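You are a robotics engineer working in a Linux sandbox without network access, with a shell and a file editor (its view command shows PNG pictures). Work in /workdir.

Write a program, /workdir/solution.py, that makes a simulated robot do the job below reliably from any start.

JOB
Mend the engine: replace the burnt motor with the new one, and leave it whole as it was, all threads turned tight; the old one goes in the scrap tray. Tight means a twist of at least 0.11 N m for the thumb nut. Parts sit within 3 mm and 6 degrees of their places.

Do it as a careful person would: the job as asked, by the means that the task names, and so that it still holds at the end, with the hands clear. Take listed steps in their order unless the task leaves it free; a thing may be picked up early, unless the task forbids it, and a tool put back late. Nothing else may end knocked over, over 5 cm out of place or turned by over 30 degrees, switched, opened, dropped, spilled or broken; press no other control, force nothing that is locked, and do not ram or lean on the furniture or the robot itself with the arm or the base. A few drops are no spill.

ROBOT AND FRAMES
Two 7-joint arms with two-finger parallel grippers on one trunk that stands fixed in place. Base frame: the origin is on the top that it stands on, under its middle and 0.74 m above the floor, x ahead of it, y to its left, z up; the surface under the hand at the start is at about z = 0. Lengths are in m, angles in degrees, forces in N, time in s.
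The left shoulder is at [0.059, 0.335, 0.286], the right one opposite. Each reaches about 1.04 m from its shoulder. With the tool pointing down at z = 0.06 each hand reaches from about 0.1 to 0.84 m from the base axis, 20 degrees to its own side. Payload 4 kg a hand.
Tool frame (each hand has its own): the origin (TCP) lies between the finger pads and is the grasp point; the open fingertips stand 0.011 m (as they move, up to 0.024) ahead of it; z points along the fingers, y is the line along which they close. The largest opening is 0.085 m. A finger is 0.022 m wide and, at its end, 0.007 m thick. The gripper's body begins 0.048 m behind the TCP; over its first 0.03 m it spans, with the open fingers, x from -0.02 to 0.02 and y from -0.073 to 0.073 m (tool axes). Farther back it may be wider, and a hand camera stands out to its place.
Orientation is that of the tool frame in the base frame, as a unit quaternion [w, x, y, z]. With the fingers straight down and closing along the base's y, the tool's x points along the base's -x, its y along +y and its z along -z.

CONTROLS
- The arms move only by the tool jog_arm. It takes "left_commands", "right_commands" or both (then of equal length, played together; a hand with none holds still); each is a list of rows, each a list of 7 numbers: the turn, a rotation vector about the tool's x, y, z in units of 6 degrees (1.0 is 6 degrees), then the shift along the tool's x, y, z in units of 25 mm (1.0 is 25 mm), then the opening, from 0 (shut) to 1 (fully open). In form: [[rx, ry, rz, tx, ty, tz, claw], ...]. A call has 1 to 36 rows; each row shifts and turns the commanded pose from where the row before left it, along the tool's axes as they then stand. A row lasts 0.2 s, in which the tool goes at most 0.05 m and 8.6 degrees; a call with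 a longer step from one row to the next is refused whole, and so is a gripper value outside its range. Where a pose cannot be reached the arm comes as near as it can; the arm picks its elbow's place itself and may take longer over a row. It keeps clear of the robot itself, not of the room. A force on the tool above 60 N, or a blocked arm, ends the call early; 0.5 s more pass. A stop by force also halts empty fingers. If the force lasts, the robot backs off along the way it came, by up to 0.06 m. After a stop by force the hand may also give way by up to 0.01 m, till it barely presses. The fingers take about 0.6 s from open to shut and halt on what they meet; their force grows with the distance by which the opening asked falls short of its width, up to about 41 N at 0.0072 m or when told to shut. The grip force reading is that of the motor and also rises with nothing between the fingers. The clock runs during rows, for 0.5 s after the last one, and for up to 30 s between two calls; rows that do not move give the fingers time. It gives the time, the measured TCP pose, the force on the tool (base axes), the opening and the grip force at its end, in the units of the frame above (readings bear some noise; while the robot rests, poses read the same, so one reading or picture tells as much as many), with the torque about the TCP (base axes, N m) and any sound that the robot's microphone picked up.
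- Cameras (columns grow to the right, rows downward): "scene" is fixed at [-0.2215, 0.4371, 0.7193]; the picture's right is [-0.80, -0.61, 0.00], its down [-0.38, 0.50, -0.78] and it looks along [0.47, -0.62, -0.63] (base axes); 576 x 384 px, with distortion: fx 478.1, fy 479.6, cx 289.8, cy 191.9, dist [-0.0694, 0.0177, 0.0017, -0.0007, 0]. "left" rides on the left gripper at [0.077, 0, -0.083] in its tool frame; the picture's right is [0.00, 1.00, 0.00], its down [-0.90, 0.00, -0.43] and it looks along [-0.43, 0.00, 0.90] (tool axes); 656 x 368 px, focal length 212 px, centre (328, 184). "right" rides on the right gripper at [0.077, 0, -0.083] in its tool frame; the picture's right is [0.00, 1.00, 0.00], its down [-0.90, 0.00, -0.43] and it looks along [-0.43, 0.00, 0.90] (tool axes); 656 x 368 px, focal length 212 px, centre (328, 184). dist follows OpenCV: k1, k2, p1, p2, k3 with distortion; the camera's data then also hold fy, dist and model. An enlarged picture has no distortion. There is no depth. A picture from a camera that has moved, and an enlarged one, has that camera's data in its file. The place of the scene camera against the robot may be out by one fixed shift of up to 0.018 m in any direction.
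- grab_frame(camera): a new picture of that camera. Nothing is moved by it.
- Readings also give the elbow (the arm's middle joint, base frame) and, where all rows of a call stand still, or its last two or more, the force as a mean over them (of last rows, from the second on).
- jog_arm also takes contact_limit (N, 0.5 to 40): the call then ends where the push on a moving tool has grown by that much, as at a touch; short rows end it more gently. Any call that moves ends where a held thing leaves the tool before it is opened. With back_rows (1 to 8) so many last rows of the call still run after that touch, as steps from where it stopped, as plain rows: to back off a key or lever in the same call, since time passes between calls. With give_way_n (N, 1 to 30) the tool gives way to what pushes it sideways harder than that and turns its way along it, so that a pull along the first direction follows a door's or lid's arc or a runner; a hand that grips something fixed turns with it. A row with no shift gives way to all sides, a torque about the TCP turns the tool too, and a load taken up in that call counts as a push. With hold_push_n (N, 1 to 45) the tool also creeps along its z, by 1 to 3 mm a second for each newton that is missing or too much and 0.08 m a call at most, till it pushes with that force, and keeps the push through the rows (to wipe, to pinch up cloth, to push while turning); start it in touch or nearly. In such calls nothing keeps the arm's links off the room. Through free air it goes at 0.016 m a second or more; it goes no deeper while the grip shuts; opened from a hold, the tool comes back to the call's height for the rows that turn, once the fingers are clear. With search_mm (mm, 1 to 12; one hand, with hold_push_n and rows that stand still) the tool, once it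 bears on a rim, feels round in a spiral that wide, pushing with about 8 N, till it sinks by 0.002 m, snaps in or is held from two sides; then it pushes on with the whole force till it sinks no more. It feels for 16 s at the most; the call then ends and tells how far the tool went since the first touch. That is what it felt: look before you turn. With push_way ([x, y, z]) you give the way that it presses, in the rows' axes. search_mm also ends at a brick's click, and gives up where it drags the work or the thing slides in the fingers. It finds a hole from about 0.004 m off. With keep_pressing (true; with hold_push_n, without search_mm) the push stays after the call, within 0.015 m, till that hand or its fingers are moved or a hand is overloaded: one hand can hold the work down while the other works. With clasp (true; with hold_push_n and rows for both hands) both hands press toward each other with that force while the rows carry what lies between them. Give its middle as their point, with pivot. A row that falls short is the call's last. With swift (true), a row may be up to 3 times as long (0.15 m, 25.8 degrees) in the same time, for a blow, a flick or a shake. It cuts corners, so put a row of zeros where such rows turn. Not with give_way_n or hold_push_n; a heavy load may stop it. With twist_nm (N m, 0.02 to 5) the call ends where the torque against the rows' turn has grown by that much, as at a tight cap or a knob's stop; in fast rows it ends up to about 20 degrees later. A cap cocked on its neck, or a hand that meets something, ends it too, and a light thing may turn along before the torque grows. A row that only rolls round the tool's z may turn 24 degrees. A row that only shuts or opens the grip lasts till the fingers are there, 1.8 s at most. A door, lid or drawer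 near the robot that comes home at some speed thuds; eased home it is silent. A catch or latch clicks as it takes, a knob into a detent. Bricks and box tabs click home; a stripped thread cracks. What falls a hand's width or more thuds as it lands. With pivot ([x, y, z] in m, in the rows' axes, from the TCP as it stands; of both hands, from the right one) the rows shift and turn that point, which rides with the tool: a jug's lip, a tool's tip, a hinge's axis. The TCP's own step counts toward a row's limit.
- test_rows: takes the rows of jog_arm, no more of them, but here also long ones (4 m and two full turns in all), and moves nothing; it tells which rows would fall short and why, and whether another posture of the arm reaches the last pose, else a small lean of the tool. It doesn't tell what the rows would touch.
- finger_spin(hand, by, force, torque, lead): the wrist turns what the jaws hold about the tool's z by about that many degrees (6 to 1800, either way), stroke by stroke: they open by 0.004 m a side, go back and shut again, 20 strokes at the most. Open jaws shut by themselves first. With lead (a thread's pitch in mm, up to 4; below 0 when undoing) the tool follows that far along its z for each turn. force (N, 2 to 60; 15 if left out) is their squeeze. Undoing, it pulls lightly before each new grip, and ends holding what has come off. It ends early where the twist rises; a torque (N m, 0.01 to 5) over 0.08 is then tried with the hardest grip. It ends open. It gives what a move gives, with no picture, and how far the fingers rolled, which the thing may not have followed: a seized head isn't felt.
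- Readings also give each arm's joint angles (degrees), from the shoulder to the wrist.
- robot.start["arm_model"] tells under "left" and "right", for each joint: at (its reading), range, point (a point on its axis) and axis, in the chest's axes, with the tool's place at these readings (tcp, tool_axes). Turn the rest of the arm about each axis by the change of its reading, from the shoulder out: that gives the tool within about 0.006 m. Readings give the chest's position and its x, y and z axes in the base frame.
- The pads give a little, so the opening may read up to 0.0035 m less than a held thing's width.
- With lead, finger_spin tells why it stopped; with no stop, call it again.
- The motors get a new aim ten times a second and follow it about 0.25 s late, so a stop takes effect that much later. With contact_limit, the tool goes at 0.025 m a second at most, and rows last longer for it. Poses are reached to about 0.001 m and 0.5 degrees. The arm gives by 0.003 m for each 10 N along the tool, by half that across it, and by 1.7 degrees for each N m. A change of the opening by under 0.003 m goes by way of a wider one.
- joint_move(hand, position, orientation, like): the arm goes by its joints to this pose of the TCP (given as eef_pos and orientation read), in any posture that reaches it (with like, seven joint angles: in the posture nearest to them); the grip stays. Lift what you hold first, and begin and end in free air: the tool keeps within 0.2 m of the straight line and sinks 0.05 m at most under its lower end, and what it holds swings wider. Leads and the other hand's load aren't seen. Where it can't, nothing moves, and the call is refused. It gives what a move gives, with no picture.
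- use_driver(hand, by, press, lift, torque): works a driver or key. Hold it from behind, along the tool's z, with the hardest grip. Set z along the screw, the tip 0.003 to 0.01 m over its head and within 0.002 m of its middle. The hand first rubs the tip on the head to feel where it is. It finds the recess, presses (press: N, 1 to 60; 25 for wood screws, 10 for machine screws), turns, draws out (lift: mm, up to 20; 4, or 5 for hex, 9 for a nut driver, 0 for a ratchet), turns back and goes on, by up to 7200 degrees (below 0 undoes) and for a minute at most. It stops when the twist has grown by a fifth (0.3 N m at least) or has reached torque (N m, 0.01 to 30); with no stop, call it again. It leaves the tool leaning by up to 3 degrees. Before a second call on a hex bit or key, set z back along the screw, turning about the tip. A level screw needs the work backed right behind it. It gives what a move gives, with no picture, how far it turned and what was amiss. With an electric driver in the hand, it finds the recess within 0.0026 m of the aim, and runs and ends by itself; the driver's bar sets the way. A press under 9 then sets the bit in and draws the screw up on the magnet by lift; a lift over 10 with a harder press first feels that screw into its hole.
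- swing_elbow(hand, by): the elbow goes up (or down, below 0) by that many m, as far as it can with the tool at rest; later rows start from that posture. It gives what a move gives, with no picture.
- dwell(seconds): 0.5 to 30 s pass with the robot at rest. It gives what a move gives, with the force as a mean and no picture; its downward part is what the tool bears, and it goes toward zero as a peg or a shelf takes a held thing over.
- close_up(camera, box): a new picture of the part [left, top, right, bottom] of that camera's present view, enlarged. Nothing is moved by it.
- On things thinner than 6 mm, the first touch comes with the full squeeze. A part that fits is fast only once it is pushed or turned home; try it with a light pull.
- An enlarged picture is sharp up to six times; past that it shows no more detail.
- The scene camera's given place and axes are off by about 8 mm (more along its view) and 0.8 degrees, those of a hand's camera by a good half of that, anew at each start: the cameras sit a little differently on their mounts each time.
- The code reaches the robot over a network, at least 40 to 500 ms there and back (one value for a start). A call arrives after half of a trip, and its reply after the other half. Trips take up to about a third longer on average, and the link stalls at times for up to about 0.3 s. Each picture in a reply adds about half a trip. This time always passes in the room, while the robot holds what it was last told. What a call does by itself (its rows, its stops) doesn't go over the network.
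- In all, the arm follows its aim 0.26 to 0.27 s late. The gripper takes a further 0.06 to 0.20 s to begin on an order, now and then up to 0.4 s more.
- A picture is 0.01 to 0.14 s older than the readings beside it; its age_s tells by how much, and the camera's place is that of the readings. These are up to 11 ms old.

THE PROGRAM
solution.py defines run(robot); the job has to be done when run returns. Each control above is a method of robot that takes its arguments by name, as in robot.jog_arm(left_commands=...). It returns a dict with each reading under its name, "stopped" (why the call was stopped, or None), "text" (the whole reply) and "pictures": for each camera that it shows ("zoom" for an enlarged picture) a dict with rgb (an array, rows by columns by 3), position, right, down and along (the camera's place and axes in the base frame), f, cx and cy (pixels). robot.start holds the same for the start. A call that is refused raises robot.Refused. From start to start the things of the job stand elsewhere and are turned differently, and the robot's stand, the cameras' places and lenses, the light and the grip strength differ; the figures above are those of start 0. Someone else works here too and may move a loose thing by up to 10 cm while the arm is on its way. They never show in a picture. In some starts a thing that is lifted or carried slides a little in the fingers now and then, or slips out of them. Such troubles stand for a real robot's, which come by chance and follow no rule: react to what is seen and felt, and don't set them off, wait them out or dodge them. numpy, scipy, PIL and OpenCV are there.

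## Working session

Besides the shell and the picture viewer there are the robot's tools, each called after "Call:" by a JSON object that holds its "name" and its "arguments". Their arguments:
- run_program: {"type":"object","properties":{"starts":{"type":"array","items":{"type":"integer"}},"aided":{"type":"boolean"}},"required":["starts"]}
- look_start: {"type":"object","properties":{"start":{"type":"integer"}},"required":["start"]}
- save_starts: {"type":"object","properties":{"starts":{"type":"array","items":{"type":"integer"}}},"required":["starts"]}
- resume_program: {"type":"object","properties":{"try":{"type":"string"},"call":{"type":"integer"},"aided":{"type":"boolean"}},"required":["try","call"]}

Start 0 reads:
time_s: 0.0
left_eef_pos: [0.4851, 0.2448, 0.2997]
left_orientation: [0.0, 0.0, 1.0, 0.0]
left_ft_force: [-0.1, -0.2, -0.5]
left_ft_torque: [-0.03, 0.01, 0.0]
left_opening: 0.0853
left_grip_force: 0.0
left_joint angles: [-15.7, 22.4, -39.4, 85.4, 14.3, 77.4, 155.3]
left_elbow: [0.207, 0.379, 0.6731]
right_eef_pos: [0.4393, -0.1358, 0.3334]
right_orientation: [0.0, 0.0, 1.0, 0.0]
right_ft_force: [0.6, 0.6, -1.0]
right_ft_torque: [0.0, 0.01, 0.03]
right_opening: 0.0854
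right_grip_force: 0.0
right_joint angles: [-1.1, 20.4, -40.8, 81.8, 13.3, 82.6, 140.5]
right_elbow: [0.2027, -0.3373, 0.6811]
chest position: [0.0, 0.0, 0.2859]
chest axes: [[1.0, 0.0, 0.0], [0.0, 1.0, 0.0], [0.0, 0.0, 1.0]]
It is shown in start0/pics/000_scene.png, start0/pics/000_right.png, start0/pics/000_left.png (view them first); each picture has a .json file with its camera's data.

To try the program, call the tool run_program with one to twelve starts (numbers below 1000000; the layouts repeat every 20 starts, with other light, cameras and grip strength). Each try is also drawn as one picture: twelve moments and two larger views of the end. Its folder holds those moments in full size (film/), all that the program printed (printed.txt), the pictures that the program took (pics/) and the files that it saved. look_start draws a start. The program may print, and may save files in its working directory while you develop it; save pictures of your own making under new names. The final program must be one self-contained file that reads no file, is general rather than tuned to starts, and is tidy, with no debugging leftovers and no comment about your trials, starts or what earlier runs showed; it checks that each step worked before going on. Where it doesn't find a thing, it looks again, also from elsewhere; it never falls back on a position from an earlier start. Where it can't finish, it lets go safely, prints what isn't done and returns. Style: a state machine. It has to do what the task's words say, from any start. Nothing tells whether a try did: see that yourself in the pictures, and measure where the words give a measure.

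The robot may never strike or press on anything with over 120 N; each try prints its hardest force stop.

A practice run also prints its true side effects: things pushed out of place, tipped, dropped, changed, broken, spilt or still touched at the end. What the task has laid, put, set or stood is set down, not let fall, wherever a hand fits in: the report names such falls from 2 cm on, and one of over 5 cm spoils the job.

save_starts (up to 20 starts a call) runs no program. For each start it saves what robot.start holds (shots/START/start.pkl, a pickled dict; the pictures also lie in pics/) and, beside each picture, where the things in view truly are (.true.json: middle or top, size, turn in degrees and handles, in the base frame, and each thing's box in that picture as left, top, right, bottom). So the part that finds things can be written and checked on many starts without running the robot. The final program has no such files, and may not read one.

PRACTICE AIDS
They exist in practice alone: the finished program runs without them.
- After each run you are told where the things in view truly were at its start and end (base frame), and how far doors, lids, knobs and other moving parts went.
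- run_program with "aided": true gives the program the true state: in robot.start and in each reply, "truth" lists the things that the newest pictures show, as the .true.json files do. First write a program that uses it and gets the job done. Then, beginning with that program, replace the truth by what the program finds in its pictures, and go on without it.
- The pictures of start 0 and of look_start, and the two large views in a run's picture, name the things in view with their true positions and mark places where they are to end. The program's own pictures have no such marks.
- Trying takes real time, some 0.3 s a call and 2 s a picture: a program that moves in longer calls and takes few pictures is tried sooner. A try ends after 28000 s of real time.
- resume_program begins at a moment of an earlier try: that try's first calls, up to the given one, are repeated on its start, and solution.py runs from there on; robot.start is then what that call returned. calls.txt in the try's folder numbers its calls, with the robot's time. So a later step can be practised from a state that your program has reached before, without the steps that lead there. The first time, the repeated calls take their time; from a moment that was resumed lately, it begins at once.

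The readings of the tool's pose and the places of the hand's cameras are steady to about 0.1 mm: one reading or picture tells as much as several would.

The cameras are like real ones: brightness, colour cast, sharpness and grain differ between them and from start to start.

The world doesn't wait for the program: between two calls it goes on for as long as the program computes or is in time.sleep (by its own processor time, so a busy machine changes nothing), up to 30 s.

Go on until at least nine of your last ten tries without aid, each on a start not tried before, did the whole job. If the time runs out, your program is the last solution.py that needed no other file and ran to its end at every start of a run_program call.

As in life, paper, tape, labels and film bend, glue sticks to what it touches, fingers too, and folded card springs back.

```bash
cd /workdir; ls -laR . | head -50; nproc; free -g; python3 -c "import numpy, scipy, cv2, PIL; print(numpy.__version__, scipy.__version__, cv2.__version__, PIL.__version__)"; cat start0/pics/*.json
```

```text
.:
total 16
drwxr-xr-x  4 agent agent 4096 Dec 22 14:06 .
drwxr-xr-x 22 root  root  4096 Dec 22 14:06 ..
drwxr-xr-x  2 agent agent 4096 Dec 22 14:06 pics
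drwxr-xr-x  3 agent agent 4096 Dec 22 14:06 start0

./pics:
total 8
drwxr-xr-x 2 agent agent 4096 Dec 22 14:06 .
drwxr-xr-x 4 agent agent 4096 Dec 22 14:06 ..

./start0:
total 12
drwxr-xr-x 3 agent agent 4096 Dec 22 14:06 .
drwxr-xr-x 4 agent agent 4096 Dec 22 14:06 ..
drwxr-xr-x 2 agent agent 4096 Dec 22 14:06 pics

./start0/pics:
total 984
drwxr-xr-x 2 agent agent   4096 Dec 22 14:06 .
drwxr-xr-x 3 agent agent   4096 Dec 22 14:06 ..
-rw-r--r-- 1 agent agent    189 Jan  1  1970 000_left.json
-rw-r--r-- 1 agent agent 323160 Jan  1  1970 000_left.png
-rw-r--r-- 1 agent agent    192 Jan  1  1970 000_right.json
-rw-r--r-- 1 agent agent 307045 Jan  1  1970 000_right.png
-rw-r--r-- 1 agent agent    278 Jan  1  1970 000_scene.json
-rw-r--r-- 1 agent agent 354013 Jan  1  1970 000_scene.png
2
               total        used        free      shared  buff/cache   available
Mem:               3           0           3           0           0           3
Swap:              0           0           0
2.3.5 1.16.1 4.12.0 12.3.0
{"position": [0.4087, 0.2443, 0.3827], "right": [0.0001, 1.0, 0.0], "down": [0.9026, -0.0001, 0.4304], "along": [0.4304, 0.0, -0.9026], "f": 211.5, "cx": 328.0, "cy": 184.0, "age_s": 0.049}{"position": [0.3634, -0.1342, 0.4158], "right": [-0.0003, 1.0, 0.0005], "down": [0.9029, -0.0001, 0.43], "along": [0.43, 0.0005, -0.9029], "f": 211.5, "cx": 328.0, "cy": 184.0, "age_s": 0.04}{"position": [-0.2215, 0.4371, 0.7193], "right": [-0.796, -0.6054, 0.0], "down": [-0.3819, 0.5022, -0.7758], "along": [0.4697, -0.6175, -0.6309], "f": 478.1, "cx": 289.8, "cy": 191.9, "fy": 479.6, "dist": [-0.0694, 0.0177, 0.0017, -0.0007, 0], "model": "radial", "age_s": 0.018}
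```

View /workdir/start0/pics/000_scene.png

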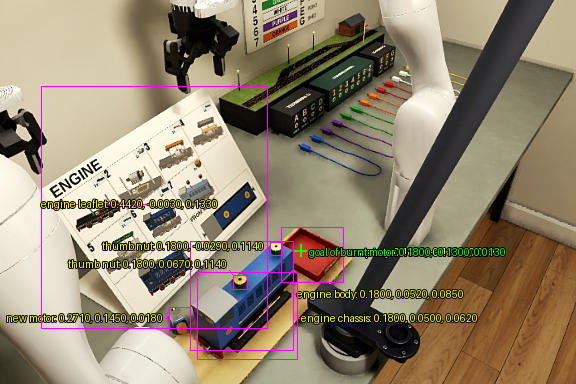

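View /workdir/start0/pics/000_right.png

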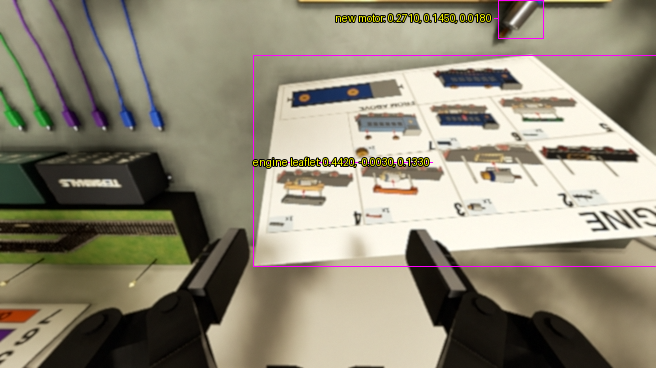

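View /workdir/start0/pics/000_left.png

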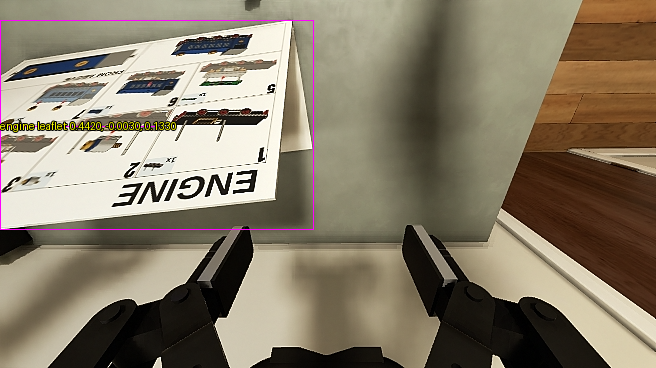

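Call:
{"name": "save_starts", "arguments": {"starts": [0,1,2,3,4,5,6,7,8,9,10,11,12,13,14,15,16,17,18,19]}}

```text
shots/0: start.pkl, pics/000_scene.true.json, pics/000_right.true.json, pics/000_left.true.json
shots/1: start.pkl, pics/000_scene.true.json, pics/000_right.true.json, pics/000_left.true.json
shots/2: start.pkl, pics/000_scene.true.json, pics/000_right.true.json, pics/000_left.true.json
shots/3: start.pkl, pics/000_scene.true.json, pics/000_right.true.json, pics/000_left.true.json
shots/4: start.pkl, pics/000_scene.true.json, pics/000_right.true.json, pics/000_left.true.json
shots/5: start.pkl, pics/000_scene.true.json, pics/000_right.true.json, pics/000_left.true.json
shots/6: start.pkl, pics/000_scene.true.json, pics/000_right.true.json, pics/000_left.true.json
shots/7: start.pkl, pics/000_scene.true.json, pics/000_right.true.json, pics/000_left.true.json
shots/8: start.pkl, pics/000_scene.true.json, pics/000_right.true.json, pics/000_left.true.json
shots/9: start.pkl, pics/000_scene.true.json, pics/000_right.true.json, pics/000_left.true.json
shots/10: start.pkl, pics/000_scene.true.json, pics/000_right.true.json, pics/000_left.true.json
shots/11: start.pkl, pics/000_scene.true.json, pics/000_right.true.json, pics/000_left.true.json
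shots/12: start.pkl, pics/000_scene.true.json, pics/000_right.true.json, pics/000_left.true.json
shots/13: start.pkl, pics/000_scene.true.json, pics/000_right.true.json, pics/000_left.true.json
shots/14: start.pkl, pics/000_scene.true.json, pics/000_right.true.json, pics/000_left.true.json
shots/15: start.pkl, pics/000_scene.true.json, pics/000_right.true.json, pics/000_left.true.json
shots/16: start.pkl, pics/000_scene.true.json, pics/000_right.true.json, pics/000_left.true.json
shots/17: start.pkl, pics/000_scene.true.json, pics/000_right.true.json, pics/000_left.true.json
shots/18: start.pkl, pics/000_scene.true.json, pics/000_right.true.json, pics/000_left.true.json
shots/19: start.pkl, pics/000_scene.true.json, pics/000_right.true.json, pics/000_left.true.json
```

```bash
cd /workdir; ls -R shots/0; cat shots/0/pics/000_scene.true.json; echo; python3 -c "
import pickle
d=pickle.load(open('shots/0/start.pkl','rb'))
for k,v in d.items():
    if k=='pictures':
        for c,p in v.items(): print(c,{a:(b.shape if hasattr(b,'shape') else b) for a,b in p.items()})
    else: print(k,':',v)
"
```

```text
shots/0:
pics
start.pkl

shots/0/pics:
000_left.json
000_left.png
000_left.true.json
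000_right.json
000_right.png
000_right.true.json
000_scene.json
000_scene.png
000_scene.true.json
{"time_s": 0.0, "things": [{"name": "new motor", "centre": [0.271, 0.145, 0.018], "size": [0.064, 0.024, 0.026], "yaw": 155.0, "tilt": 15, "foot_top_z": [-0.004, 0.04], "box": [169, 307, 190, 335]}, {"name": "engine body", "centre": [0.18, 0.052, 0.085], "size": [0.206, 0.056, 0.084], "yaw": -90.0, "tilt": 0, "foot_top_z": [0.043, 0.127], "box": [190, 241, 293, 350]}, {"name": "thumb nut", "centre": [0.18, 0.067, 0.114], "size": [0.022, 0.022, 0.016], "yaw": -90.0, "tilt": 0, "foot_top_z": [0.106, 0.122], "box": [233, 275, 247, 289]}, {"name": "thumb nut", "centre": [0.18, -0.029, 0.114], "size": [0.022, 0.022, 0.016], "yaw": -90.0, "tilt": 0, "foot_top_z": [0.106, 0.122], "box": [270, 242, 282, 255]}, {"name": "scrap tray inside", "top": [0.18, -0.13, 0.013], "size": [0.084, 0.102], "yaw": -90.0}, {"name": "engine leaflet", "centre": [0.442, -0.003, 0.133], "size": [0.42, 0.193, 0.265], "yaw": -84.0, "tilt": 0, "foot_top_z": [0.0, 0.265], "box": [41, 86, 267, 328]}, {"name": "scrap tray", "centre": [0.18, -0.13, 0.019], "size": [0.092, 0.11, 0.02], "yaw": -90.0, "tilt": 0, "foot_top_z": [0.009, 0.029], "box": [281, 227, 343, 282]}, {"name": "engine chassis", "centre": [0.18, 0.05, 0.062], "size": [0.226, 0.056, 0.106], "yaw": -90.0, "tilt": 0, "foot_top_z": [0.009, 0.115], "box": [197, 272, 297, 359]}]}
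stopped : None
text : time_s: 0.0
left_eef_pos: [0.4851, 0.2448, 0.2997]
left_orientation: [0.0, 0.0, 1.0, 0.0]
left_ft_force: [-0.1, -0.2, -0.5]
left_ft_torque: [-0.03, 0.01, 0.0]
left_opening: 0.0853
left_grip_force: 0.0
left_joint angles: [-15.7, 22.4, -39.4, 85.4, 14.3, 77.4, 155.3]
left_elbow: [0.207, 0.379, 0.6731]
right_eef_pos: [0.4393, -0.1358, 0.3334]
right_orientation: [0.0, 0.0, 1.0, 0.0]
right_ft_force: [0.6, 0.6, -1.0]
right_ft_torque: [0.0, 0.01, 0.03]
right_opening: 0.0854
right_grip_force: 0.0
right_joint angles: [-1.1, 20.4, -40.8, 81.8, 13.3, 82.6, 140.5]
right_elbow: [0.2027, -0.3373, 0.6811]
chest position: [0.0, 0.0, 0.2859]
chest axes: [[1.0, 0.0, 0.0], [0.0, 1.0, 0.0], [0.0, 0.0, 1.0]]
time_s : 0.0
left_eef_pos : [0.4851, 0.2448, 0.2997]
left_orientation : [0.0, 0.0, 1.0, 0.0]
left_ft_force : [-0.1, -0.2, -0.5]
left_ft_torque : [-0.03, 0.01, 0.0]
left_opening : 0.0853
left_grip_force : 0.0
left_joint angles : [-15.7, 22.4, -39.4, 85.4, 14.3, 77.4, 155.3]
left_elbow : [0.207, 0.379, 0.6731]
right_eef_pos : [0.4393, -0.1358, 0.3334]
right_orientation : [0.0, 0.0, 1.0, 0.0]
right_ft_force : [0.6, 0.6, -1.0]
right_ft_torque : [0.0, 0.01, 0.03]
right_opening : 0.0854
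right_grip_force : 0.0
right_joint angles : [-1.1, 20.4, -40.8, 81.8, 13.3, 82.6, 140.5]
right_elbow : [0.2027, -0.3373, 0.6811]
chest position : [0.0, 0.0, 0.2859]
chest axes : [[1.0, 0.0, 0.0], [0.0, 1.0, 0.0], [0.0, 0.0, 1.0]]
scene {'position': (3,), 'right': (3,), 'down': (3,), 'along': (3,), 'f': 478.1, 'cx': 289.8, 'cy': 191.9, 'fy': 479.6, 'dist': (5,), 'model': 'radial', 'age_s': 0.018, 'rgb': (384, 576, 3)}
right {'position': (3,), 'right': (3,), 'down': (3,), 'along': (3,), 'f': 211.5, 'cx': 328.0, 'cy': 184.0, 'age_s': 0.04, 'rgb': (368, 656, 3)}
left {'position': (3,), 'right': (3,), 'down': (3,), 'along': (3,), 'f': 211.5, 'cx': 328.0, 'cy': 184.0, 'age_s': 0.049, 'rgb': (368, 656, 3)}
arm_model : {'left': {'at': [-15.72, 22.38, -39.39, 85.37, 14.34, 77.35, 155.32], 'range': [[-175.0, 175.0], [-126.0, 126.0], [-175.0, 175.0], [2.0, 145.0], [-175.0, 175.0], [-117.0, 117.0], [-175.0, 175.0]], 'point': [[0.06, 0.33, -0.1283], [0.0585, 0.3352, 0.0], [0.1339, 0.363, 0.1946], [0.2088, 0.379, 0.3906], [0.3913, 0.2883, 0.3466], [0.4852, 0.245, 0.3234], [0.4851, 0.2448, 0.156]], 'axis': [[0.0, 0.0, -1.0], [-0.271, 0.9626, 0.0], [0.3665, 0.1032, 0.9247], [0.3554, 0.9029, -0.2417], [0.8866, -0.4075, -0.2187], [0.4176, 0.9086, 0.0], [0.0002, -0.0001, -1.0]], 'slides': [False, False, False, False, False, False, False], 'tcp': [0.4851, 0.2448, 0.0139], 'tool_axes': [[-1.0, 0.0001, -0.0002], [0.0001, 1.0, -0.0001], [0.0002, -0.0001, -1.0]]}, 'right': {'at': [-1.13, 20.43, -40.8, 81.79, 13.3, 82.65, 140.45], 'range': [[-175.0, 175.0], [-126.0, 126.0], [-175.0, 175.0], [2.0, 145.0], [-175.0, 175.0], [-117.0, 117.0], [-175.0, 175.0]], 'point': [[0.06, -0.33, -0.1283], [0.0599, -0.3354, 0.0], [0.1332, -0.3432, 0.1972], [0.2028, -0.3397, 0.3958], [0.3583, -0.2032, 0.3706], [0.4392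, -0.1361, 0.3571], [0.4392, -0.1359, 0.1897]], 'axis': [[0.0, 0.0, 1.0], [0.0197, 0.9998, 0.0], [-0.349, 0.0069, -0.9371], [-0.5973, 0.7689, 0.2281], [-0.7646, -0.6318, 0.1277], [-0.637, 0.7709, 0.0], [-0.0003, -0.0002, 1.0]], 'slides': [False, False, False, False, False, False, False], 'tcp': [0.4392, -0.1359, 0.0476], 'tool_axes': [[-1.0, -0.0004, -0.0003], [-0.0004, 1.0, 0.0002], [0.0003, 0.0002, -1.0]]}}
```

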